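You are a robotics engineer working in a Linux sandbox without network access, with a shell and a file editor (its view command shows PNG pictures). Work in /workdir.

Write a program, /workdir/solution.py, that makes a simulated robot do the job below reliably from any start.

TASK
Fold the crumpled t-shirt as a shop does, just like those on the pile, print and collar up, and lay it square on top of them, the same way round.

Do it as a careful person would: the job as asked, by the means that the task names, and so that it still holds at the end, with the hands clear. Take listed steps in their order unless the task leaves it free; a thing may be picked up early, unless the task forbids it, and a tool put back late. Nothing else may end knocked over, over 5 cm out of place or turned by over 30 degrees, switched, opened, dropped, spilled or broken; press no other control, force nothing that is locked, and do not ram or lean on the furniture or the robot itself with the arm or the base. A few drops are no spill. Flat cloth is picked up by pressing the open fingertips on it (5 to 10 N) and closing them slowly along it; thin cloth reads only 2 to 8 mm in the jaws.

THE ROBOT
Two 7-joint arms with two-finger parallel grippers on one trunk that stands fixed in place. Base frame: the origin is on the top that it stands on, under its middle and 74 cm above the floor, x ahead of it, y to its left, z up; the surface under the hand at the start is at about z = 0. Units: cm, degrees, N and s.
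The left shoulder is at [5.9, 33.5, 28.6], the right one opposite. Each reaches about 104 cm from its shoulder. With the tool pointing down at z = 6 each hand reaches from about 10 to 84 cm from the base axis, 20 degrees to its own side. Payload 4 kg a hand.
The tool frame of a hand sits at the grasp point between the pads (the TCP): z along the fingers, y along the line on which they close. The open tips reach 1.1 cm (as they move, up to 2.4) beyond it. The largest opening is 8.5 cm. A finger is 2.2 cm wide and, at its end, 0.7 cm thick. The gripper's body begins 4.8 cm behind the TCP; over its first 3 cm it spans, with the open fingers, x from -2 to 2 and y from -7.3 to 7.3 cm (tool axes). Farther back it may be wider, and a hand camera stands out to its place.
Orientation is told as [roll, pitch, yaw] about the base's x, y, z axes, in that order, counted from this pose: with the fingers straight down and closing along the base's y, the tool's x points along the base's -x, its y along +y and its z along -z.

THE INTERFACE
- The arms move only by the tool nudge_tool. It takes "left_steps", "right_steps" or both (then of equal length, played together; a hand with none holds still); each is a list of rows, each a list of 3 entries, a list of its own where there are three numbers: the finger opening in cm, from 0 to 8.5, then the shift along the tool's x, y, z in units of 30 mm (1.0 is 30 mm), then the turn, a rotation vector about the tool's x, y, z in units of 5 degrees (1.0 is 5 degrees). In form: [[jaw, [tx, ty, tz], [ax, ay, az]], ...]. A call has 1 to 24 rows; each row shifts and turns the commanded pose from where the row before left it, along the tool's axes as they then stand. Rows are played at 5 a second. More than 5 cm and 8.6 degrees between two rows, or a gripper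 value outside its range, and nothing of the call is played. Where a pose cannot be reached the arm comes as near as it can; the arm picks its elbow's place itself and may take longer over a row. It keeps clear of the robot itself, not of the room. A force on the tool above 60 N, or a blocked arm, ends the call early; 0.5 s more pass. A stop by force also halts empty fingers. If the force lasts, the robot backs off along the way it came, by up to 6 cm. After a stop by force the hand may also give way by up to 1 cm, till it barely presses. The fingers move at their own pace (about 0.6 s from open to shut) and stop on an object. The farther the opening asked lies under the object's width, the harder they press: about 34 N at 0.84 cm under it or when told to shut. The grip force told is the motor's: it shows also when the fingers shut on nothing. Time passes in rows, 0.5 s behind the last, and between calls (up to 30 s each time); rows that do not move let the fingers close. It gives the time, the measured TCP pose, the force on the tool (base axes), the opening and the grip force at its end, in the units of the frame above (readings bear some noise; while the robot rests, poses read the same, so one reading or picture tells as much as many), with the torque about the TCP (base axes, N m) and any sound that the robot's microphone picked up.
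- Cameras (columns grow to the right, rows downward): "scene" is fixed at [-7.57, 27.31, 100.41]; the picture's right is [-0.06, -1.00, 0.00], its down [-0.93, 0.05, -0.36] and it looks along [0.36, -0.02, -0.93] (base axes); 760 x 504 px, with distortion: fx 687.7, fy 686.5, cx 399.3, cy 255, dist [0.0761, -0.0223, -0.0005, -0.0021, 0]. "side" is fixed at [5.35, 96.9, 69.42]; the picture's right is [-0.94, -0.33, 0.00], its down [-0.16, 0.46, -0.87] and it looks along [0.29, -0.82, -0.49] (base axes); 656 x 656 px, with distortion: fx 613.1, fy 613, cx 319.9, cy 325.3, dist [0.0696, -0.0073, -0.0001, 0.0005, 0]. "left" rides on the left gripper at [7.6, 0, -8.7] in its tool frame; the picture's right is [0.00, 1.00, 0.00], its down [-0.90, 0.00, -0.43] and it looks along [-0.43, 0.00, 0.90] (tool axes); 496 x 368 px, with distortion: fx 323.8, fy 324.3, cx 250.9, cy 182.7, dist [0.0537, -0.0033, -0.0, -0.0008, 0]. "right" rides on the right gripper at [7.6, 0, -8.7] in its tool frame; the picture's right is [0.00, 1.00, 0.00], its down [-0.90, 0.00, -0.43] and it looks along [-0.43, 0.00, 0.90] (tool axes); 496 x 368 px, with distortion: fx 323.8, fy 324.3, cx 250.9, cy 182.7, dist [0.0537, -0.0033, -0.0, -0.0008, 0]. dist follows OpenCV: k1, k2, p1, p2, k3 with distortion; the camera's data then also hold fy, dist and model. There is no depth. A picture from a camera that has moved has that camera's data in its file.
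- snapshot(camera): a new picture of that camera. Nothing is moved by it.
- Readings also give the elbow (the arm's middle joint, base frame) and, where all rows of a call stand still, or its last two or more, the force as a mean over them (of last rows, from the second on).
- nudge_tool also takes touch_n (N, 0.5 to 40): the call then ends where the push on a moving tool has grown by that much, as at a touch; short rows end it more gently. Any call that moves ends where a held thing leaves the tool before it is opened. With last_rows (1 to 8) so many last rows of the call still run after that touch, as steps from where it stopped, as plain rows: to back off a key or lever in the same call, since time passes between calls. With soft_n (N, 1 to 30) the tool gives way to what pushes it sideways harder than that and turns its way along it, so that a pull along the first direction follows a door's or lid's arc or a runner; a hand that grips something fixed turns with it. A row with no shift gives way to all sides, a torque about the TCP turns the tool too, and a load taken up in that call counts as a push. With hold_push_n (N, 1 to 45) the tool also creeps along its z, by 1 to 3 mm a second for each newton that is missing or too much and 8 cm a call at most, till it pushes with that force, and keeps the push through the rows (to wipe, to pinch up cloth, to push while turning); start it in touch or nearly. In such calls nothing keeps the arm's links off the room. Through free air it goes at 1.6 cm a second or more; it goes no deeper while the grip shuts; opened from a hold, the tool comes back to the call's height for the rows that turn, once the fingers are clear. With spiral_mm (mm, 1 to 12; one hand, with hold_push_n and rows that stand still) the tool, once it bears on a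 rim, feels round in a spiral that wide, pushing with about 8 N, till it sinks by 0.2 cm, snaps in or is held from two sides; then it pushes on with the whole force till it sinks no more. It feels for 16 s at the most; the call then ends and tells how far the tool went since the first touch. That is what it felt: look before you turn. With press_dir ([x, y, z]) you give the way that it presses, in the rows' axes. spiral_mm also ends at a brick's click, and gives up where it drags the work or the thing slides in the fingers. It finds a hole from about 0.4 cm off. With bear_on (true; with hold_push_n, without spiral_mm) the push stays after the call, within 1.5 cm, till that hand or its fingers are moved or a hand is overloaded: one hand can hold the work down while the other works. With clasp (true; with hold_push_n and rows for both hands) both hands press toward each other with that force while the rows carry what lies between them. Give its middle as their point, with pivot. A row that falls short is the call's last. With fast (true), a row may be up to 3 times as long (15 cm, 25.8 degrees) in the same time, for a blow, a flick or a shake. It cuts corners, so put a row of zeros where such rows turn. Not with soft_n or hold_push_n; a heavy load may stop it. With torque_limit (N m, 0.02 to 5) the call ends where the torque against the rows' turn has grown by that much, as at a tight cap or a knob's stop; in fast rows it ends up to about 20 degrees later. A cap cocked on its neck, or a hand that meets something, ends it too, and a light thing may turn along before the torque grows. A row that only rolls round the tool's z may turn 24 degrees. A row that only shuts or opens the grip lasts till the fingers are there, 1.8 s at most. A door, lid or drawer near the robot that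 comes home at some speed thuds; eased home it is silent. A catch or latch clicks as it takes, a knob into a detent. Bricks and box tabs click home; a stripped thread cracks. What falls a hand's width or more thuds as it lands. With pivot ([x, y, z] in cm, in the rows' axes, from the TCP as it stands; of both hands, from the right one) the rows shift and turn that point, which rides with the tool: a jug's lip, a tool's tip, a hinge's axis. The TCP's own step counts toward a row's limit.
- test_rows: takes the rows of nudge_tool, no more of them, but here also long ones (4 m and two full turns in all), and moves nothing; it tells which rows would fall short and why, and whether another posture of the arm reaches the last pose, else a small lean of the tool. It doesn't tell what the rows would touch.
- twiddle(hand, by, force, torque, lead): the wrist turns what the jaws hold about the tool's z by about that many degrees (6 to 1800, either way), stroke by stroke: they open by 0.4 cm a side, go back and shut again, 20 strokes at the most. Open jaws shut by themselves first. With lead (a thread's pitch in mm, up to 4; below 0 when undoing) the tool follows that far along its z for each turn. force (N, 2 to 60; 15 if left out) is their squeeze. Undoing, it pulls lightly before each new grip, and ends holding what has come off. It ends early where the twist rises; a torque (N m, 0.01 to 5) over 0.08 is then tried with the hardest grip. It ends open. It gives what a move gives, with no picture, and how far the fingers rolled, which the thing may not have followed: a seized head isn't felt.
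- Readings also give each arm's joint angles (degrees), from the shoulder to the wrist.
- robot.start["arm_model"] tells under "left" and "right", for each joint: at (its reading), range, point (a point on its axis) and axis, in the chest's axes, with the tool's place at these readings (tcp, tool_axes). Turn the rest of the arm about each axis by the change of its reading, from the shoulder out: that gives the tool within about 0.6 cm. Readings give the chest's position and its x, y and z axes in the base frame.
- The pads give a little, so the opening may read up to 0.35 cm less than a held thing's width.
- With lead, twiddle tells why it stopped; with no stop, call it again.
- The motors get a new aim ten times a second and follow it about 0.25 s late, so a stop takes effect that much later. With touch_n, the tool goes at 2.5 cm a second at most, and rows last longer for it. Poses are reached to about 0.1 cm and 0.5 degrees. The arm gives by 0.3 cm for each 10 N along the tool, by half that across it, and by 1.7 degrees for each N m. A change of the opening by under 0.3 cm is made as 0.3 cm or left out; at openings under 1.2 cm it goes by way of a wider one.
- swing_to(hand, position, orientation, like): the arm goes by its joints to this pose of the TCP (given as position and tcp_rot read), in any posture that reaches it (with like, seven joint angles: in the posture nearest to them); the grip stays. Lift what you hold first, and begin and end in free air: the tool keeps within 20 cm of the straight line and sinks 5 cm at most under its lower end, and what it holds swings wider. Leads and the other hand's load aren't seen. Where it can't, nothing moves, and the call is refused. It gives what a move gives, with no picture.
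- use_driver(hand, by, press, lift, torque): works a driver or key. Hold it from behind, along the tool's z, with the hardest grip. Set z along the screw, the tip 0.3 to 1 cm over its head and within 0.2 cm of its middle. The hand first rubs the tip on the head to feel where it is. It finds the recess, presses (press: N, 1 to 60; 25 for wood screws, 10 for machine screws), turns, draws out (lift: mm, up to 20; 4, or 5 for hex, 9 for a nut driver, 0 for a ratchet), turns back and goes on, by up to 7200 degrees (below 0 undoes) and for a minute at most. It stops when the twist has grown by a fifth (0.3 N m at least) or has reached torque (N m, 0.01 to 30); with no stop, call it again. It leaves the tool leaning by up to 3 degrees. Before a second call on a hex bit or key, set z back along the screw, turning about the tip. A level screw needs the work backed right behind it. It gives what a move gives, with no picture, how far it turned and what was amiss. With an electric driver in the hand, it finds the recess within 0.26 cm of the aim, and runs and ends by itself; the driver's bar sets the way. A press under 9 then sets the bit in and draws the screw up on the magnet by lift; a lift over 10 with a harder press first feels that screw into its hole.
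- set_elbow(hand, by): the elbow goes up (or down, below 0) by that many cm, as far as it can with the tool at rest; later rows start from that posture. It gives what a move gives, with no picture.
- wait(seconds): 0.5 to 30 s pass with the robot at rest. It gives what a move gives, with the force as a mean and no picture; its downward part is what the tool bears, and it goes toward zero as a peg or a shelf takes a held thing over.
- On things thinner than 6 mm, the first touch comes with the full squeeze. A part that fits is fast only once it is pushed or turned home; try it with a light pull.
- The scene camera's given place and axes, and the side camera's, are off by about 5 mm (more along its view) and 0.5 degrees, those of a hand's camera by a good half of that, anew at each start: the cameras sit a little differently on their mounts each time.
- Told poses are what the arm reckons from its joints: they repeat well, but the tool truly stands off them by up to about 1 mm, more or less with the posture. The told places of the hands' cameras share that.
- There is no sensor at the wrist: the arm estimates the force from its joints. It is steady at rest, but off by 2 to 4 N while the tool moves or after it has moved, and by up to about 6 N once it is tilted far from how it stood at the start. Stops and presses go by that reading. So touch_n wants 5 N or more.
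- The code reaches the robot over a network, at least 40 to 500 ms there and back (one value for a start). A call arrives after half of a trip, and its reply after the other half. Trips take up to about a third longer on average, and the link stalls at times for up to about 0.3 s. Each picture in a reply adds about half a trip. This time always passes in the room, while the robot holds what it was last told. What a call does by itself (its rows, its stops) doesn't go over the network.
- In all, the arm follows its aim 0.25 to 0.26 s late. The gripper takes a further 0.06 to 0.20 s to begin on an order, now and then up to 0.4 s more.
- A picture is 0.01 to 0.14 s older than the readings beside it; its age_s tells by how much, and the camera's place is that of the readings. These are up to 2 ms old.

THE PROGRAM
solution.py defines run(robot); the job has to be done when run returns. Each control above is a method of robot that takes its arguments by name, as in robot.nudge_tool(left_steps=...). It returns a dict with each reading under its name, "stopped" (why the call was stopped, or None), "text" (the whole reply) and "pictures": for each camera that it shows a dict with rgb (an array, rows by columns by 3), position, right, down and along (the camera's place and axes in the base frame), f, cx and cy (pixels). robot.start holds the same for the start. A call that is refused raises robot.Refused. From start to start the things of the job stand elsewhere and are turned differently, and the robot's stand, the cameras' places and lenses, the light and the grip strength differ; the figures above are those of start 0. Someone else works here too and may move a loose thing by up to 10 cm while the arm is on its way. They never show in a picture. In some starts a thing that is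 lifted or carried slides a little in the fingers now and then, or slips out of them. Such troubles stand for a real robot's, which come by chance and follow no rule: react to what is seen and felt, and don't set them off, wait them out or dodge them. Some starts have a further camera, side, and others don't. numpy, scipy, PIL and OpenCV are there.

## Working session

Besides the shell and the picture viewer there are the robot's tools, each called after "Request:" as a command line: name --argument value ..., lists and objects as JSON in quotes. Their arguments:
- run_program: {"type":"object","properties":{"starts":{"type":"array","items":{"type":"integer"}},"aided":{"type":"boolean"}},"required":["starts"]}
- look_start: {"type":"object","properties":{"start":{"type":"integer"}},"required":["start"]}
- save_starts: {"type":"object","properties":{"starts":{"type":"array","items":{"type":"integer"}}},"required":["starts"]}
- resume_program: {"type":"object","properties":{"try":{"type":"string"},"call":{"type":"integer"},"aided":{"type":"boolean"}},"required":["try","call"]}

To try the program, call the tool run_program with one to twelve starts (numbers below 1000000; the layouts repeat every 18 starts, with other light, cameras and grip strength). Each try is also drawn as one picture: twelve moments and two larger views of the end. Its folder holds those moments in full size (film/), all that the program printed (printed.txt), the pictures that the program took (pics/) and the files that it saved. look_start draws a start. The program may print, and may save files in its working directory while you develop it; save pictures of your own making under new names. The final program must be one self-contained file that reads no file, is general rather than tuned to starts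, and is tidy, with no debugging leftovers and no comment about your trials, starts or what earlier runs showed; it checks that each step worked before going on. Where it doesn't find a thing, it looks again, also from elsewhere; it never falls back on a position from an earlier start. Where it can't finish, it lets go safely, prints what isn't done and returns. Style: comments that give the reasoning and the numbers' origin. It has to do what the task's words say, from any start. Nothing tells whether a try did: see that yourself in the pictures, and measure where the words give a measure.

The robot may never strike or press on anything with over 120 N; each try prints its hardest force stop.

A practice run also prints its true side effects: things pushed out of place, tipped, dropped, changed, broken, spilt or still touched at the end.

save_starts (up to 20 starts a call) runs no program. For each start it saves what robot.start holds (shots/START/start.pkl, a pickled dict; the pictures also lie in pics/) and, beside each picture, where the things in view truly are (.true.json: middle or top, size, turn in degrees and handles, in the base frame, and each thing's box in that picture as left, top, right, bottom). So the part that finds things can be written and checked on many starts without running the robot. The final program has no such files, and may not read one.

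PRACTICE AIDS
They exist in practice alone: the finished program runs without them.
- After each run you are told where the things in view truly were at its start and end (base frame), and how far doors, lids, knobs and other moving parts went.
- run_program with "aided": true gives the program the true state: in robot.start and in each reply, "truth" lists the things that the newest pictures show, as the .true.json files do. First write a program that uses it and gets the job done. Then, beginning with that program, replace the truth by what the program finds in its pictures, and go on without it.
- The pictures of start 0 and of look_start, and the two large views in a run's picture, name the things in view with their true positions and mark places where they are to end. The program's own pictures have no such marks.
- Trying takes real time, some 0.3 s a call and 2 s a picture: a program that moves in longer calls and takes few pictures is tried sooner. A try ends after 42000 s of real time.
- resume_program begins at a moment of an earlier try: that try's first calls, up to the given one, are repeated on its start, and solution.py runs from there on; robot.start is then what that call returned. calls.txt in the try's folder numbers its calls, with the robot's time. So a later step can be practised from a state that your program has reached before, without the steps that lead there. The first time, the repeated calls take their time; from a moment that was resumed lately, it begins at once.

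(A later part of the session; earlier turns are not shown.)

```bash
cd /workdir && wc -l dev/*.py && cat build.sh && cat dev/a_base.py dev/b_room.py
```

```text
   282 dev/a_base.py
   102 dev/b_room.py
   249 dev/c_plan.py
   112 dev/d_arms.py
    64 dev/e_eyes.py
   265 dev/f_find.py
   275 dev/g_cloth.py
   202 dev/g_packet.py
   336 dev/h_job.py
    39 dev/harness.py
    69 dev/lib0.py
    23 dev/r_state.py
    11 dev/x1.py
    36 dev/x2.py
    34 dev/x3.py
    33 dev/x4.py
    17 dev/x5.py
    24 dev/y1.py
    45 dev/y2.py
    25 dev/y3.py
     5 dev/y4.py
    33 dev/y5.py
    22 dev/y6.py
    50 dev/y_lib.py
  2353 total
#!/bin/bash
cd /workdir; cat dev/[a-h]_*.py "$@" dev/harness.py > solution.py; python3 -c "import ast;ast.parse(open('solution.py').read())"
import collections
import itertools
import re

import cv2
import numpy as np
from scipy import ndimage
from scipy.optimize import minimize
from scipy.sparse.csgraph import dijkstra
from scipy.spatial import cKDTree
from scipy.spatial.transform import Rotation

HANDS = ('left', 'right')
OTHER = {'left': 'right', 'right': 'left'}
SIDES = (-1, 1)
UP = np.array([0., 0., 1.])


class Trouble(Exception):
    """A step could not be planned, or did not go as planned."""


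# ---------------------------------------------------------------- geometry

def unit(v):
    v = np.asarray(v, float)
    return v / np.maximum(np.linalg.norm(v, axis=-1, keepdims=True), 1e-9)


def heading(deg):
    return np.array([np.cos(np.radians(deg)), np.sin(np.radians(deg))])


def bearing(v):
    return np.degrees(np.arctan2(v[1], v[0]))


def wrap(deg):
    return (deg + 180) % 360 - 180


def turn2(deg):
    c, s = heading(deg)
    return np.array([[c, -s], [s, c]])


def at(xy, z):
    return np.array([xy[0], xy[1], z], float)


def facing(pair, inside):
    """The bearing that the edge through two points faces, away from the point `inside`."""
    out = bearing(pair[1] - pair[0]) + 90
    return out + 180 * ((inside - np.mean(pair, 0)) @ heading(out) > 0)


class Frame:
    """Axes on the table whose y points to a shirt's collar; `outline` is the shirt's, in these axes."""
    outline = None

    def __init__(self, origin, collar):
        self.origin, self.collar, self.axes = origin, collar, turn2(collar - 90)

    def world(self, xy):
        return self.origin + np.asarray(xy, float) @ self.axes.T

    def local(self, xy):
        return (xy - self.origin) @ self.axes

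    def side_at(self, side, y):
        """How far out the cloth reaches on this side (1 or -1) at this y."""
        near = self.outline[abs(self.outline[:, 1] - y) < 1]
        return (side * near[:, 0]).max() if len(near) else 0.

    def end_at(self, end, x):
        """The y that the cloth reaches at this x, toward the collar (1) or the hem (-1)."""
        near = self.outline[abs(self.outline[:, 0] - x) < 1]
        return end * (end * near[:, 1]).max() if len(near) else -20.


def about(axis, deg):
    """Rotation matrices about base axis 0, 1 or 2; deg may be an array."""
    a = np.radians(np.asarray(deg, float))
    i, j = (axis + 1) % 3, (axis + 2) % 3
    R = np.zeros(a.shape + (3, 3))
    R[..., axis, axis] = 1
    R[..., i, i] = R[..., j, j] = np.cos(a)
    R[..., j, i] = np.sin(a)
    R[..., i, j] = -np.sin(a)
    return R


TOOL_DOWN = np.diag([-1., 1., -1.])


def tool(yaw, pitch=0., roll=0.):
    """Tool axes for told angles. At pitch 0 the hand's camera looks toward the yaw;
    a positive pitch tips the fingers toward the camera's side."""
    return about(2, yaw) @ about(1, pitch) @ about(0, roll) @ TOOL_DOWN


def told_angles(R):
    return Rotation.from_matrix(R @ TOOL_DOWN).as_euler('xyz', degrees=True)


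def turn_between(A, B):
    return Rotation.from_matrix(A.T @ B).as_rotvec(degrees=True)


# ---------------------------------------------------------------- cameras

def project(cam, points):
    """Pixels of base-frame points; far outside the picture for what the lens cannot see."""
    d = np.asarray(points, float) - cam['position']
    depth = d @ cam['along']
    x, y = (d @ cam[k] / np.maximum(depth, 1e-3) for k in ('right', 'down'))
    k1, k2, p1, p2, k3 = cam.get('dist', np.zeros(5))
    r2 = np.minimum(x * x + y * y, 2.0)
    gain = 1 + r2 * (k1 + r2 * (k2 + r2 * k3))
    u = x * gain + 2 * p1 * x * y + p2 * (r2 + 2 * x * x)
    v = y * gain + 2 * p2 * x * y + p1 * (r2 + 2 * y * y)
    pixel = np.stack([cam['cx'] + cam['f'] * u, cam['cy'] + cam.get('fy', cam['f']) * v], -1)
    return np.where(((depth < 1) | (r2 >= 2.0))[..., None], -1e4, pixel)


def on_plane(cam, pixels, z):
    """Where the rays through these pixels meet the level z."""
    K = np.array([[cam['f'], 0, cam['cx']], [0, cam.get('fy', cam['f']), cam['cy']], [0, 0, 1]])
    xy = cv2.undistortPoints(np.asarray(pixels, float).reshape(-1, 1, 2), K,
                             np.asarray(cam.get('dist', np.zeros(5)), float)).reshape(-1, 2)
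    ray = xy[:, :1] * cam['right'] + xy[:, 1:] * cam['down'] + cam['along']
    reach = (z - cam['position'][2]) / np.minimum(ray[:, 2], -0.05)
    return (cam['position'] + ray * reach[:, None])[:, :2]


class Chart:
    """A square map of a level plane; its columns run along `angle`, its rows 90 degrees on."""

    def __init__(self, centre, half, scale, angle=0.):
        self.centre, self.scale, self.axes = np.asarray(centre, float), scale, turn2(angle)
        self.n = int(2 * half * scale)

    def world(self, pixels):
        return self.centre + (np.asarray(pixels) - (self.n - 1) / 2) / self.scale @ self.axes.T

    def pixel(self, xy):
        return (np.asarray(xy) - self.centre) @ self.axes * self.scale + (self.n - 1) / 2

    def cells(self):
        return self.world(np.stack(np.meshgrid(np.arange(self.n), np.arange(self.n)), -1))

    def warp(self, cam, z, *images):
        xy = self.cells()
        uv = project(cam, np.dstack([xy, np.full(xy.shape[:2], z)])).astype(np.float32)
        return [cv2.remap(np.asarray(im, np.float32), uv[..., 0], uv[..., 1], cv2.INTER_LINEAR) for im in images]

    def fill(self, polygon):
        out = np.zeros((self.n, self.n), np.uint8)
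        cv2.fillPoly(out, [np.round(self.pixel(polygon) * 16).astype(np.int32)], 1, shift=4)
        return out > 0

    def read(self, image, xy):
        p = self.pixel(xy)
        return ndimage.map_coordinates(np.asarray(image, np.float32), [p[..., 1], p[..., 0]], order=1, mode='nearest')


def disc(radius):
    r = max(1, int(round(radius)))
    return cv2.getStructuringElement(cv2.MORPH_ELLIPSE, (2 * r + 1, 2 * r + 1))


def grow(mask, radius):
    return cv2.dilate(mask.astype(np.uint8), disc(radius)) > 0


def shrink(mask, radius):
    return cv2.erode(mask.astype(np.uint8), disc(radius)) > 0


# ---------------------------------------------------------------- the robot's body

# Link lengths as read off robot.start['arm_model']; its side offsets (under 1 cm) are left to the margins.
SHOULDER = {'left': np.array([6., 33., 28.6]), 'right': np.array([6., -33., 28.6])}
MIRROR = {'left': 1, 'right': -1}
UPPER_ARM, FOREARM, WRIST_TO_TCP = 42.1, 31.4, 31.0
JOINT_LIMIT = np.array([175, 126, 175, 145, 175, 117, 175])
LENS = np.array([7.6, 0., -8.7])
LENS_PITCH = 25.5  # the pitch at which a hand's camera looks straight down
# Balls (x, y, z, radius) that cover the hand, in tool axes: fingers, knuckles, body, camera, wrist module.
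HAND_BALLS = np.array([[0, 2, -1, 2.2], [0, -2, -1, 2.2], [0, 4, -6, 3.4], [0, -4, -6, 3.4], [0, 0, -11, 4.8],
                       [8, 0, -9.5, 2.8], [0, 0, -16, 4.6], [5.5, 2.5, -16, 3], [5.5, -2.5, -16, 3],
                       [0, 0, -21, 4.6], [0, 0, -26, 4.8], [0, 0, -31, 6]])
FEET = np.array([(6, 33, 5), (6, -33, 5), (0, 0, 5.5), (-6, 0, 4)])  # x, y and radius of what stands on the table
# Balls that cover the camera mast between the arms, as triangulated from the fixed cameras.
MAST = np.array([[1.5, 0, 5, 6], [-6, 0, 7, 6], [-12, 0, 78, 9]]
                + [[0.5 - 0.22 * z, 0, z, 3] for z in range(12, 76, 4)])


def forward(hand, q):
    """Elbow, wrist and tool axes for joint angles q[..., 7]."""
    q, s = np.asarray(q, float), MIRROR[hand]
    R = about(2, -s * q[..., 0]) @ about(1, q[..., 1])
    elbow = SHOULDER[hand] + UPPER_ARM * R[..., 2]
    R = R @ about(2, s * q[..., 2]) @ about(1, q[..., 3])
    wrist = elbow + FOREARM * R[..., 2]
    return elbow, wrist, R @ about(2, s * q[..., 4]) @ about(1, q[..., 5]) @ about(2, s * q[..., 6] + 180)


def inverse(hand, p, R):
    """Joint angles with the elbow up, the posture the arm itself keeps to; NaN out of reach."""
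    s = MIRROR[hand]
    w = p - WRIST_TO_TCP * R[..., 2] - SHOULDER[hand]
    azimuth = np.degrees(np.arctan2(w[..., 1], w[..., 0]))
    span = np.linalg.norm(w, axis=-1)
    with np.errstate(invalid='ignore'):
        bend = np.arccos((span ** 2 - UPPER_ARM ** 2 - FOREARM ** 2) / (2 * UPPER_ARM * FOREARM))
    lean = np.arccos(w[..., 2] / span) - np.arctan2(FOREARM * np.sin(bend), UPPER_ARM + FOREARM * np.cos(bend))
    W = np.swapaxes(about(2, azimuth) @ about(1, np.degrees(lean + bend)), -1, -2) @ R
    wrist = np.degrees([np.arctan2(W[..., 1, 2], W[..., 0, 2]), np.arccos(np.clip(W[..., 2, 2], -1, 1)),
                        np.arctan2(-W[..., 2, 1], W[..., 2, 0])])
    return np.stack([-s * azimuth, np.degrees(lean), 0 * span, np.degrees(bend),
                     s * wrist[0], wrist[1], s * wrist[2]], -1)


def drifted(hand, planned):
    """The postures in which the arm really goes through the poses of these: it changes its joints as little as
    it can, so the elbow lags behind the hand's swing by up to 25 cm."""
    q, taken = planned[0], [planned[0]]
    for a, b in zip(planned, planned[1:]):
        for goal in a + np.outer((0.33, 0.67, 1, 1), b - a):
            _, wrist, R = forward(hand, np.vstack([goal, q, q + 0.01 * np.eye(7)]))
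            place = np.c_[wrist, WRIST_TO_TCP * R.reshape(-1, 9)]
            q = q + np.linalg.lstsq((place[2:] - place[1]).T / 0.01, place[0] - place[1], rcond=0.01)[0]
        taken.append(q)
    return np.array(taken)


def arm_balls(hand, q):
    """Balls [..., n, 4] that cover the moving links; the hand's come last."""
    elbow, wrist, R = forward(hand, q)
    shoulder = np.broadcast_to(SHOULDER[hand], elbow.shape)
    links = [shoulder + t * (elbow - shoulder) for t in np.linspace(0.16, 1, 7)]
    links += [elbow + t * (wrist - elbow) for t in (0.2, 0.4, 0.6, 0.8)]
    tcp = wrist + WRIST_TO_TCP * R[..., 2]
    centres = np.concatenate([np.stack(links, -2), tcp[..., None, :] + HAND_BALLS[:, :3] @ np.swapaxes(R, -1, -2)], -2)
    radii = np.r_[6, 5.2, 5, 5, 5, 5.5, 7, 5.5, 5, 5, 5, HAND_BALLS[:, 3]]
    return np.concatenate([centres, np.broadcast_to(radii[:, None], centres.shape[:-1] + (1,))], -1)


def column_balls(hand):
    return np.array([[*SHOULDER[hand][:2], z, r] for z, r in ((3, 5), (9, 5), (15, 5), (21, 5.5), (28, 7))])


def gap_between(a, b):
    """The narrowest gap between two sets of balls."""
    d = np.linalg.norm(a[..., :, None, :3] - b[..., None, :, :3], axis=-1) - a[..., :, None, 3] - b[..., None, :, 3]
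    return d.min((-1, -2))


def hidden_by_robot(cam, name, joints):
    """The pixels of a picture that the robot covers."""
    h, w = cam['rgb'].shape[:2]
    mask = np.zeros((h, w), np.uint8)
    balls = [MAST] + [column_balls(k) for k in HANDS]
    for k in HANDS:
        arm = arm_balls(k, joints[k])
        balls.append(arm[:-len(HAND_BALLS)] if k == name else arm)
    balls = np.vstack(balls)
    shell = unit([d for d in itertools.product((-1, 0, 1), repeat=3) if any(d)])
    for outline in project(cam, balls[:, None, :3] + shell * (balls[:, None, 3:] + 1.5)):
        outline = outline[outline[:, 0] > -5e3]
        if len(outline) > 2:
            cv2.fillConvexPoly(mask, cv2.convexHull(outline.astype(np.int32)), 1)
    if name in HANDS:
        # The hand's own open fingers: blocks from 4 cm out, and from just beyond their tips back.
        for side in (-1, 1):
            block = np.array(list(itertools.product((-1.25, 1.3), (4.05 * side, 5.5 * side), (1.3, -4.5)))) - LENS
            view = dict(cam, position=np.zeros(3), right=np.array([0, 1., 0]),
                        down=np.array([-.902, 0, -.431]), along=np.array([-.431, 0, .902]))
            outline = np.vstack([project(view, block), [[w / 2 + side * w * 0.6, h * 0.9], [w / 2 + side * w * 0.6, h * 1.2]]])
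            cv2.fillConvexPoly(mask, cv2.convexHull(outline.astype(np.int32)), 1)
    return mask > 0


# ---------------------------------------------------------------- the room

def cloth_pixels(rgb):
    """Teal and the print's blue. The table is grey and the wall brown, so neither lacks this much red."""
    r, g, b = np.moveaxis(cv2.GaussianBlur(np.asarray(rgb, np.float32), (0, 0), 0.7), -1, 0)
    return ((g + b) / 2 - r > 0.24 * np.maximum(g, b) + 3) & (b > 0.75 * g)


class Room:
    """The table top as a rectangle, and which of its sides have a wall, voted from every picture so far."""

    def __init__(self):
        self.chart = Chart((10, 0), 130, 1.0)
        self.seen, self.alike, self.joined, self.wood = np.zeros((4, self.chart.n, self.chart.n))
        # The robot stands on the table, so the strip that joins its three feet is table.
        self.feet = np.array([[x + dx, y + dy] for x, y in ((6, 33), (6, -33), (0, 0))
                              for dx, dy in ((3, 0), (-3, 0), (0, 3), (0, -3))], float)
        self.top = self.chart.fill(cv2.convexHull(self.feet.astype(np.float32))[:, 0])
        self.pile, self.ease, self.waiting = None, None, {h: drawn_in(self, h) for h in HANDS}
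        self.shaded = np.linalg.norm(self.chart.cells()[:, :, None] - self.feet, axis=-1).min(-1) < 6

    def add(self, cam):
        """Vote for the cells that are smooth and of the table's colour, and against the others."""
        rgb = cv2.GaussianBlur(cam['rgb'].astype(np.float32), (0, 0), 1.5) + 2
        light = np.log(rgb.mean(-1))
        rough = np.hypot(cv2.Sobel(light, -1, 1, 0), cv2.Sobel(light, -1, 0, 1)) / 8
        cloth = cloth_pixels(cam['rgb'])
        rgb, rough, free, cloth = self.chart.warp(cam, 0, rgb, cv2.dilate(rough, disc(1)), ~cam['hidden'], cloth)
        free = (free > 0.99) & ~grow(cloth > 0.2, 4) & ~self.shaded
        sample = free & self.top
        if sample.sum() < 40:
            return
        tint = np.log(np.maximum(rgb, 1) / np.median(rgb[sample], 0))
        light, warmth = tint.mean(-1), tint[..., 0] - tint[..., 2]
        alike = (abs(warmth) < 0.055) & (light > -0.35) & (light < 0.3) & (rough < 0.012)
        # Grey flagstones have the table's colour, but an edge always parts them from it.
        parts = ndimage.label(alike & free)[0]
        self.joined += np.isin(parts, parts[sample & alike])
        self.alike += free & alike
        self.seen += free
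        self.wood += free * ((warmth > 0.13) & (light < -0.3))

    def fit(self):
        """The rectangle round the feet that gathers the most votes; unseen cells count slightly against."""
        score = np.select([self.seen == 0, 2 * self.alike < self.seen, self.joined > 0], [-0.05, -8, 1], 0.3)
        best = max(self._fit_at(score, a) for a in range(0, 90, 3))
        _, self.angle, lo, hi = max(self._fit_at(score, best[1] + a) for a in np.arange(-2, 2.1, 0.5))
        self.axes, self.lo, self.hi = turn2(self.angle), np.array(lo), np.array(hi)
        self.corners = np.array([lo, (hi[0], lo[1]), hi, (lo[0], hi[1])]) @ self.axes.T
        self.top |= shrink(self.chart.fill(self.corners), 3) & (score > 0)
        self.sides = [(s * self.axes[:, k], s * bound[k]) for k in (0, 1) for s, bound in ((-1, lo), (1, hi))]
        cells = self.chart.cells()
        wood = []
        for i, (normal, offset) in enumerate(self.sides):
            k = 1 - i // 2
            beyond, along = cells @ normal - offset, cells @ self.axes[:, k]
            strip = (beyond > 2) & (beyond < 14) & (along > lo[k]) & (along < hi[k])
            wood.append((self.wood[strip].sum() + 30) / (self.seen[strip].sum() + 50))
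        # The table is pushed up to the wall with its woodiest long side; a sign on that wall is flush with the
        # edge. Any other side that may have a wall beyond it gets 15 cm of air.
        k = int(np.argmin(self.hi - self.lo))
        self.back = 2 * k + int(wood[2 * k + 1] > wood[2 * k])
        self.walls = [(normal, offset + (1 if i == self.back else 15)) for i, (normal, offset) in enumerate(self.sides)
                      if i == self.back or (wood[i] > 0.45 and i // 2 != k)]

    def _fit_at(self, score, angle):
        turned = Chart((0, 0), 130, 1.0, angle)
        total = cv2.integral(self.chart.read(score, turned.cells()).astype(np.float64))
        feet = turned.pixel(self.feet).astype(int)
        (u0, v0), (u1, v1) = feet.min(0), feet.max(0)
        a, b, c, d = u0, u1, v0, v1
        for _ in range(5):
            run = total[d] - total[c]
            a, b = np.argmin(run[:u0 + 1]), u1 + np.argmax(run[u1:])
            run = total[:, b] - total[:, a]
            c, d = np.argmin(run[:v0 + 1]), v1 + np.argmax(run[v1:])
        half = turned.n / 2
        return run[d] - run[c], angle, (a - half, c - half), (b - half, d - half)

    def clearance(self, balls):
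        """How far balls [..., n, 4] keep from the walls, the table and the pile."""
        xy, z, r = balls[..., :2], balls[..., 2], balls[..., 3]
        gap = z - r + 1
        for normal, offset in self.walls:
            gap = np.minimum(gap, offset - xy @ normal - r)
        if self.pile:
            outside = np.maximum(abs(self.pile.local(xy)) - self.pile.size / 2, 0)
            gap = np.minimum(gap, np.sqrt((outside ** 2).sum(-1) + np.maximum(z - self.pile.top, 0) ** 2) - r + 1)
        return gap.min(-1)

    def elbow_room(self, xy):
        """How far points on the table lie from the robot's feet, the pile and the wall; and from the open edges."""
        blocked = self.sides[self.back][1] + 5 - xy @ self.sides[self.back][0]  # the wall itself stands about 5 cm off
        for x, y, r in FEET:
            blocked = np.minimum(blocked, np.linalg.norm(xy - (x, y), axis=-1) - r)
        if self.pile:
            outside = abs(self.pile.local(xy)) - self.pile.size / 2 - 0.7
            blocked = np.minimum(blocked, np.linalg.norm(np.maximum(outside, 0), axis=-1) + np.minimum(outside.max(-1), 0))
        # The fitted rectangle is about 1 cm shy of each true edge, whose blur votes against it.
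        return blocked, np.min([offset + 1 - xy @ normal for normal, offset in self.sides], 0)
```

```bash
cd /workdir && cat dev/c_plan.py
```

```text
# ---------------------------------------------------------------- planning the arms

TIP = 2.3  # the nearly shut fingertips reach this far beyond the TCP; paths are told for that point
SELF_GAP = 1.5  # kept between the robot's own parts, beyond the balls that cover them
APPROACH = 11  # the height from which the fingertips go straight down
LEAN_STEP = 9
LEANS = np.array([(x, y) for x in range(-63, 64, LEAN_STEP) for y in range(-63, 64, LEAN_STEP)
                  if np.hypot(x, y) < 68], float)
LEAN_CHANGE = np.linalg.norm(LEANS[:, None] - LEANS, axis=-1)
FIXED_PARTS = {h: np.vstack([MAST, column_balls(OTHER[h])]) for h in HANDS}


def leaned(yaw, lean):
    """Tool axes at this yaw, with the hand's body leaning from upright by the level vector `lean` (degrees)."""
    lean = np.asarray(lean, float)
    axis = np.stack([-lean[..., 1], lean[..., 0], 0 * lean[..., 0]], -1)
    tilt = Rotation.from_rotvec(axis.reshape(-1, 3), degrees=True).as_matrix().reshape(lean.shape[:-1] + (3, 3))
    return tilt @ tool(yaw)


def joints_for(hand, tip, R):
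    return inverse(hand, tip - TIP * R[..., 2], R)


def slack(room, hand, q, other=None):
    """The least room (cm) that postures q leave to anything; 4 degrees to a joint's end count as 1 cm."""
    lost = np.isnan(q).any(-1)
    q = np.nan_to_num(q)
    balls = arm_balls(hand, q)
    gaps = [room.clearance(balls), gap_between(balls, FIXED_PARTS[hand]) - SELF_GAP,
            gap_between(balls[..., -len(HAND_BALLS):, :], column_balls(hand)) - SELF_GAP,
            (JOINT_LIMIT - (8, 5, 0, 3, 70, 5, 14) - abs(q)).min(-1) / 4,
            (q[..., 3] - 26) / 5, (q[..., 5] - 14) / 4]  # a straight elbow or wrist is singular
    if other is not None:
        gaps.append(gap_between(balls, other) - SELF_GAP)
    return np.where(lost, -20, np.min(gaps, 0))


def real_slack(room, paths):
    """The least room left along the joint paths {hand: q} of both arms, once their elbows have drifted."""
    real = {h: drifted(h, q) if len(q) > 1 else q for h, q in paths.items()}
    balls = {h: arm_balls(h, q) for h, q in real.items()}
    return min(gap_between(*balls.values()).min(),
               *(min(room.clearance(b).min(), gap_between(b, FIXED_PARTS[h]).min()) for h, b in balls.items()))


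class Way:
    """How a pinched point is to be carried: the fingertips' points, and how far the cloth has turned at each.
    The jaws close along the bearing `closing`, give or take `play`, and may then twist the cloth by `give`;
    `wish` are the leans that suit the cloth best. With `ends_level`, both fingertips come down together."""

    def __init__(self, tips, turns, closing, play=30, wish=0., give=35, ends_level=False):
        self.tips, self.closing, self.play, self.give = np.asarray(tips, float), closing, play, give
        self.turns, self.ends_level = np.broadcast_to(np.asarray(turns, float), len(self.tips)), ends_level
        self.wish = np.broadcast_to(wish, (len(self.tips), 2))

    def holds(self, room, hand):
        """The ways for this hand to pinch, best first: (cost, yaws, lean). Both fingertips must meet the
        table together, so the hand may lean only about the line on which they close."""
        off, side, pitch = np.array(list(itertools.product(np.linspace(-self.play, self.play, 1 + 2 * (self.play // 15)),
                                                           (90, -90), range(-48, 49, 8)))).T
        yaw = self.closing + side + off
        lean = heading(yaw).T * pitch[:, None]
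        R = leaned(yaw, lean)
        room_left = np.minimum(*(slack(room, hand, joints_for(hand, self.tips[0] + z * UP, R)) for z in (0, APPROACH)))
        # The last joint is at mid range with the camera outward; it must not run into its end on the way.
        azimuth = np.unwrap(bearing((self.tips - SHOULDER[hand]).T), period=360)
        wound = wrap(yaw - azimuth[0] - 180)[:, None] + self.turns - azimuth + azimuth[0]
        twist = np.clip(np.clip(wound, -140, 140) - wound, -self.give, self.give) * np.minimum(np.arange(len(azimuth)) / 3, 1)
        wound = abs(wound + twist).max(1)
        cost = (((lean - self.wish[0]) ** 2).sum(1) / 600 + (off / 40) ** 2 + np.maximum(1.5 - room_left, 0) ** 2
                + (np.maximum(wound - 120, 0) / 30) ** 2 + (abs(twist).max(1) / 30) ** 2)
        return [(cost[i], yaw[i] + self.turns + twist[i], lean[i])
                for i in np.argsort(cost) if room_left[i] > 0 and wound[i] < 160]


class Track:
    """A way with a hand on it: the tool's yaw and lean at each point."""

    def __init__(self, hand, way, yaws, lean):
        self.hand, self.way, self.tips, self.wish, self.yaws = hand, way, way.tips.copy(), way.wish, yaws
        self.leans = np.tile(lean, (len(self.tips), 1))

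    def axes(self):
        return leaned(self.yaws, self.leans)

    def joints(self):
        return joints_for(self.hand, self.tips, self.axes())

    def balls(self):
        return arm_balls(self.hand, np.nan_to_num(self.joints()))

    def poses(self):
        return [(tip - TIP * R[:, 2], R) for tip, R in zip(self.tips, self.axes())]

    def choose_leans(self, room, other):
        """Lean as little as reach and clearance allow: a shortest path over a grid of leans."""
        R = leaned(self.yaws[:, None], np.broadcast_to(LEANS, (len(self.tips),) + LEANS.shape))
        room_left = slack(room, self.hand, joints_for(self.hand, self.tips[:, None], R), other[:, None])
        cost = ((LEANS - self.wish[:, None]) ** 2).sum(-1) / 900 + 3 * np.maximum(1.2 - room_left, 0) ** 2 + 30 * (room_left < 0)
        cost[-1] += self.way.ends_level * (LEANS @ heading(self.yaws[-1] + 90) / 3) ** 2
        change = np.where(LEAN_CHANGE < 2.3 * LEAN_STEP, (LEAN_CHANGE / 14) ** 2, 1e4)
        total, back = (np.linalg.norm(LEANS - self.leans[0], axis=-1) / 8) ** 2 + cost[1], []
        for row in cost[2:]:
            ways = total[:, None] + change
            back.append(ways.argmin(0))
            total = ways.min(0) + row
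        nodes = [int(total.argmin())]
        for step in back[::-1]:
            nodes.append(step[nodes[-1]])
        self.leans[1:] = LEANS[nodes[::-1]]


class Carry:
    """Tracks that are played together, with the resting posture of a hand that has none."""

    def __init__(self, room, tracks):
        self.room, self.tracks, self.hands, self.rest = room, tracks, [t.hand for t in tracks], {}
        for t in tracks:
            t.choose_leans(room, np.full((len(t.tips), 1, 4), (0, 0, -99, 1)))
        if len(tracks) == 1:
            idle, t = OTHER[tracks[0].hand], tracks[0]
            cloth = np.array([[x, y, z, 8] for x, y, top in t.tips for z in (0, top / 2)])
            self.rest[idle] = parking(room, idle, np.vstack([t.balls()[::2, 5::2].reshape(-1, 4), cloth]))
        for t in (tracks + tracks[::-1][1:]):
            if self.least_slack() > 1.2:
                break
            t.choose_leans(room, self.beside(t))
        self.slack = min(self.least_slack(), self.choose_approach())
        if self.slack > 0:
            self.slack = min(self.slack, real_slack(room, {h: q[None] for h, q in self.rest.items()}
                                                    | {t.hand: np.vstack([self.approach[t.hand], t.joints()]) for t in tracks}))
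        self.strain = sum(((t.leans - t.wish)[[0, -1]] ** 2).sum() / 600 + ((t.leans - t.wish) ** 2).sum(1).mean() / 900
                          for t in tracks) + max(1.2 - self.slack, 0) ** 2

    def beside(self, track):
        other = OTHER[track.hand]
        if other in self.rest:
            return np.tile(arm_balls(other, self.rest[other]), (len(track.tips), 1, 1))
        return next(t.balls() for t in self.tracks if t.hand == other)

    def least_slack(self):
        # A jump of a wrist joint means that it would have to turn through its end.
        return min(-20 if abs(np.diff(t.joints(), axis=0)).max() > 100 else
                   slack(self.room, t.hand, t.joints(), self.beside(t)).min() for t in self.tracks)

    def choose_approach(self):
        """The postures from which the hands go down to pinch: two hands start a little apart, so that the
        second can swing in beside the first. Returns the room that they leave."""
        middle, options = np.mean([t.tips[0] for t in self.tracks], 0), []
        for spread in (0, 2, 4):
            q = {t.hand: joints_for(t.hand, t.tips[0] + APPROACH * UP + spread * unit(t.tips[0] - middle), t.axes()[0])
                 for t in self.tracks} | self.rest
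            balls = {h: arm_balls(h, np.nan_to_num(q[h])) for h in HANDS}
            room_left = min(slack(self.room, h, q[h], balls[OTHER[h]]) for h in self.hands)
            options.append((min(room_left, 1) + min(gap_between(*balls.values()), 7) / 10 - spread / 100, room_left, q))
        _, room_left, self.approach = max(options, key=lambda o: o[0])
        return room_left

    def paths(self, first, end=None):
        return {t.hand: t.poses()[first:end] for t in self.tracks}


def plan_carry(room, ways, orders=None, tries=3):
    """The best Carry along these ways (one or two), or None."""
    options = []
    for hands in orders or itertools.permutations(HANDS, len(ways)):
        holds = [way.holds(room, hand)[:18] for hand, way in zip(hands, ways)]
        if not all(holds):
            continue
        apart = np.full([len(some) for some in holds], 9.)
        for height in (0, APPROACH) if len(ways) > 1 else ():
            spread = unit(ways[0].tips[0] - ways[1].tips[0]) * 2 * (height > 0)
            first, second = (np.array([arm_balls(hand, np.nan_to_num(joints_for(
                hand, way.tips[0] + height * UP + sign * spread, leaned(yaws[0], lean)))) for _, yaws, lean in some])
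                for hand, way, some, sign in zip(hands, ways, holds, (1, -1)))
            apart = np.minimum(apart, gap_between(first[:, None], second) - SELF_GAP)
        for pick in np.argwhere(apart > 0):
            chosen = [some[i] for some, i in zip(holds, pick)]
            options.append((sum(c[0] for c in chosen) + max(1.5 - apart[tuple(pick)], 0) ** 2, hands, chosen))
    best, tried = None, []
    for cost, hands, chosen in sorted(options, key=lambda o: o[0]):
        yaws = np.array([c[1][0] for c in chosen])
        if any(hands == h and abs(wrap(yaws - y)).max() < 40 for h, y in tried):
            continue
        tried.append((hands, yaws))
        carry = Carry(room, [Track(h, way, *hold[1:]) for h, way, hold in zip(hands, ways, chosen)])
        carry.strain += cost / 3
        if carry.slack > 0 and (best is None or carry.strain < best.strain):
            best = carry
        if len(tried) >= tries or (best and best.strain < 2):
            break
    return best


def route(room, hand, start, goal, other):
    """Joint waypoints from start to goal, clear of everything and above the cloth; None if there are none."""
    ends = np.array([start, goal], float)
    least = min(0.5, slack(room, hand, ends, other).min() - 0.3)
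    floor = min(11, (arm_balls(hand, ends)[..., 2] - arm_balls(hand, ends)[..., 3]).min() - 1)

    def free(a, b):
        q = np.linspace(a, b, 3 + int(abs(b - a)[:4].max() / 4 + abs(b - a)[4:].max() / 15))
        balls = arm_balls(hand, q)
        return slack(room, hand, q, other).min() >= least and (balls[..., 2] - balls[..., 3]).min() >= floor

    # Detours lead through postures with the arm drawn in or raised. The shortest way is tried,
    # and a blocked piece of it struck off, till one is free.
    vias = np.array([[b, lean, 0, bend, 0, wrist, ends[:, 6].mean()] for b in range(-160, 161, 20) for lean, bend, wrist in
                     ((-12, 100, 92), (-25, 125, 80), (-8, 78, 108), (10, 95, 75), (-30, 100, 108), (5, 125, 50), (-38, 135, 75))])
    nodes = np.vstack([ends, vias[slack(room, hand, vias, other) > 0.5]])
    apart = abs(nodes[:, None] - nodes) @ (1, 1, .5, .7, .2, .3, .1)
    length, tested = apart + 25, set()
    length[2:, 2:][apart[2:, 2:] > 110] = np.inf
    for _ in range(150):
        before = dijkstra(length, indices=1, return_predecessors=True)[1]
        if before[0] < 0:
            break
        way = [0]
        while way[-1] != 1:
            way.append(before[way[-1]])
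        for a, b in zip(way, way[1:]):
            if (a, b) not in tested and not free(nodes[a], nodes[b]):
                length[a, b] = length[b, a] = np.inf
                break
            tested.add((a, b))
        else:
            return list(nodes[way[1:]])
    return None


def drawn_in(room, hand, start=None):
    """The postures in which an arm can wait; with `start`, those that the wall does not cut off from there."""
    q = np.array([[b, lean, 0, bend, 0, 180 - lean - bend, 0] for b in range(-130, 131, 10)
                  for lean, bend in ((-10, 100), (-20, 122))], float)
    if start is None:
        return q
    reached = [p for p in q[slack(room, hand, q) > 0.5] if route(room, hand, start, p, None)]
    return np.array(reached) if reached else q


def parking(room, hand, away_from):
    """The drawn-in posture that keeps the arm farthest from these balls."""
    q = room.waiting[hand]
    apart = gap_between(arm_balls(hand, q)[:, 5:], away_from)
    score = np.minimum(apart, 28) - 10 * np.maximum(1.5 - slack(room, hand, q), 0) - abs(q[:, 0]) / 40
    return q[score.argmax()]
```

```bash
cd /workdir && cat dev/d_arms.py
```

```text
# ---------------------------------------------------------------- moving the arms

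class Arms:
    """The robot's calls in base-frame terms."""

    def __init__(self, robot, room):
        self.robot, self.room, self.state = robot, room, robot.start
        self.jaw = {h: 8.5 for h in HANDS}

    def pose(self, hand):
        roll, pitch, yaw = self.state[hand + '_tcp_rot']
        return np.array(self.state[hand + '_position'], float), tool(yaw, pitch, roll)

    def tip(self, hand):
        p, R = self.pose(hand)
        return p + TIP * R[:, 2]

    def joints(self, hand):
        return np.array(self.state[hand + '_joint angles'], float)

    def balls(self, hand):
        return arm_balls(hand, self.joints(hand))

    def gap(self, hand):
        return self.state[hand + '_finger_gap']

    def mark(self, name, cam):
        return dict(cam, rgb=balanced(cam['rgb']), hidden=hidden_by_robot(cam, name, {h: self.joints(h) for h in HANDS}))

    def picture(self, name):
        return self.mark(name, self.robot.snapshot(camera=name)['pictures'][name])

    def _send(self, rows, **options):
        self.state = self.robot.nudge_tool(**{h + '_steps': r for h, r in rows.items()}, **options)

    def play(self, paths, stride=4.8, **options):
        """Run the hands through lists of poses; True if they arrived. A row that falls short ends its call,
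        so the rest is sent again from there, without the pose that was out of reach."""
        goals = list(zip(*paths.values()))
        while goals:
            here = {h: self.pose(h) for h in paths}
            rows, leg_of_row = {h: [] for h in paths}, []
            for leg, goal in enumerate(goals):
                steps = {h: (p - here[h][0], turn_between(here[h][1], R)) for h, (p, R) in zip(paths, goal)}
                n = max(1 + int(max(np.linalg.norm(d) / stride, np.linalg.norm(w) / 8.3)) for d, w in steps.values())
                for (h, (d, w)), pose in zip(steps.items(), goal):
                    for i in range(n):
                        R = here[h][1] @ Rotation.from_rotvec(w * i / n, degrees=True).as_matrix()
                        rows[h].append([float(self.jaw[h]), (R.T @ d / n / 3).tolist(), (w / n / 5).tolist()])
                    here[h] = pose
                leg_of_row += [leg] * n
            self._send({h: r[:24] for h, r in rows.items()}, **options)
            if self.state['stopped']:
                return False
            short = re.search(r'as far as the arm can: row (\d+)', self.state['text'])
            goals = goals[leg_of_row[int(short[1]) - 1] + 1:] if short else goals[(leg_of_row + [len(goals)])[min(24, len(leg_of_row))]:]
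        return all(np.linalg.norm(self.pose(h)[0] - path[-1][0]) < 3 for h, path in paths.items())

    def must_play(self, paths, **options):
        """Like play, but only the cloth's slipping out may end the move early."""
        if not self.play(paths, **options) and 'left the tool' not in (self.state['stopped'] or ''):
            raise Trouble('an arm did not get along its way: %s' % (self.state['stopped'] or 'out of reach'))

    def work_jaws(self, openings, **options):
        self._send({h: [[float(w), [0, 0, 0], [0, 0, 0]] for w in ws] for h, ws in openings.items()}, **options)
        self.jaw.update({h: ws[-1] for h, ws in openings.items()})

    def _swing(self, hand, goal):
        """By the joints, in pieces whose bow stays well within the 20 cm that swing_to allows."""
        start = self.joints(hand)
        pieces = 1 + int(abs(goal - start)[0] * 0.011)
        for q in np.linspace(start, goal, pieces + 1)[1:]:
            _, wrist, R = forward(hand, q)
            p = wrist + WRIST_TO_TCP * R[:, 2]
            try:
                self.state = self.robot.swing_to(hand=hand, position=p.tolist(), orientation=told_angles(R).tolist(),
                                                 like=q.tolist())
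            except self.robot.Refused:
                _, wrists, axes = forward(hand, np.linspace(self.joints(hand), q, 12)[1:])
                self.play({hand: list(zip(wrists + WRIST_TO_TCP * axes[..., 2], axes))})
            if np.linalg.norm(self.pose(hand)[0] - p) > 2:
                raise Trouble('the %s arm did not get to where it was sent' % hand)

    def find_ways(self, goals, making_way=True):
        """Moves [(hand, waypoints)] that bring the arms to these postures, one making way if need be."""
        orders = [[(h, goals[h]) for h in order] for order in itertools.permutations(goals)]
        for h in HANDS if making_way else ():
            passing = np.vstack([arm_balls(OTHER[h], q) for q in
                                 np.linspace(self.joints(OTHER[h]), goals.get(OTHER[h], self.joints(OTHER[h])), 4)])
            orders.append([(h, parking(self.room, h, passing))] + [(k, goals[k]) for k in (OTHER[h], h) if k in goals])
        for order in orders:
            now, moves = {h: self.joints(h) for h in HANDS}, []
            for hand, goal in order:
                way = route(self.room, hand, now[hand], goal, arm_balls(OTHER[hand], now[OTHER[hand]]))
                if way is None or slack(self.room, hand, goal, arm_balls(OTHER[hand], now[OTHER[hand]])) < -0.5:
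                    break
                moves.append((hand, way))
                now[hand] = goal
            else:
                return moves
        return None

    def travel(self, goals):
        moves = self.find_ways(goals)
        if moves is None:
            raise Trouble('no free way for the arms')
        for hand, way in moves:
            for q in way:
                if abs(q - self.joints(hand)).max() > 3:
                    self._swing(hand, q)
```

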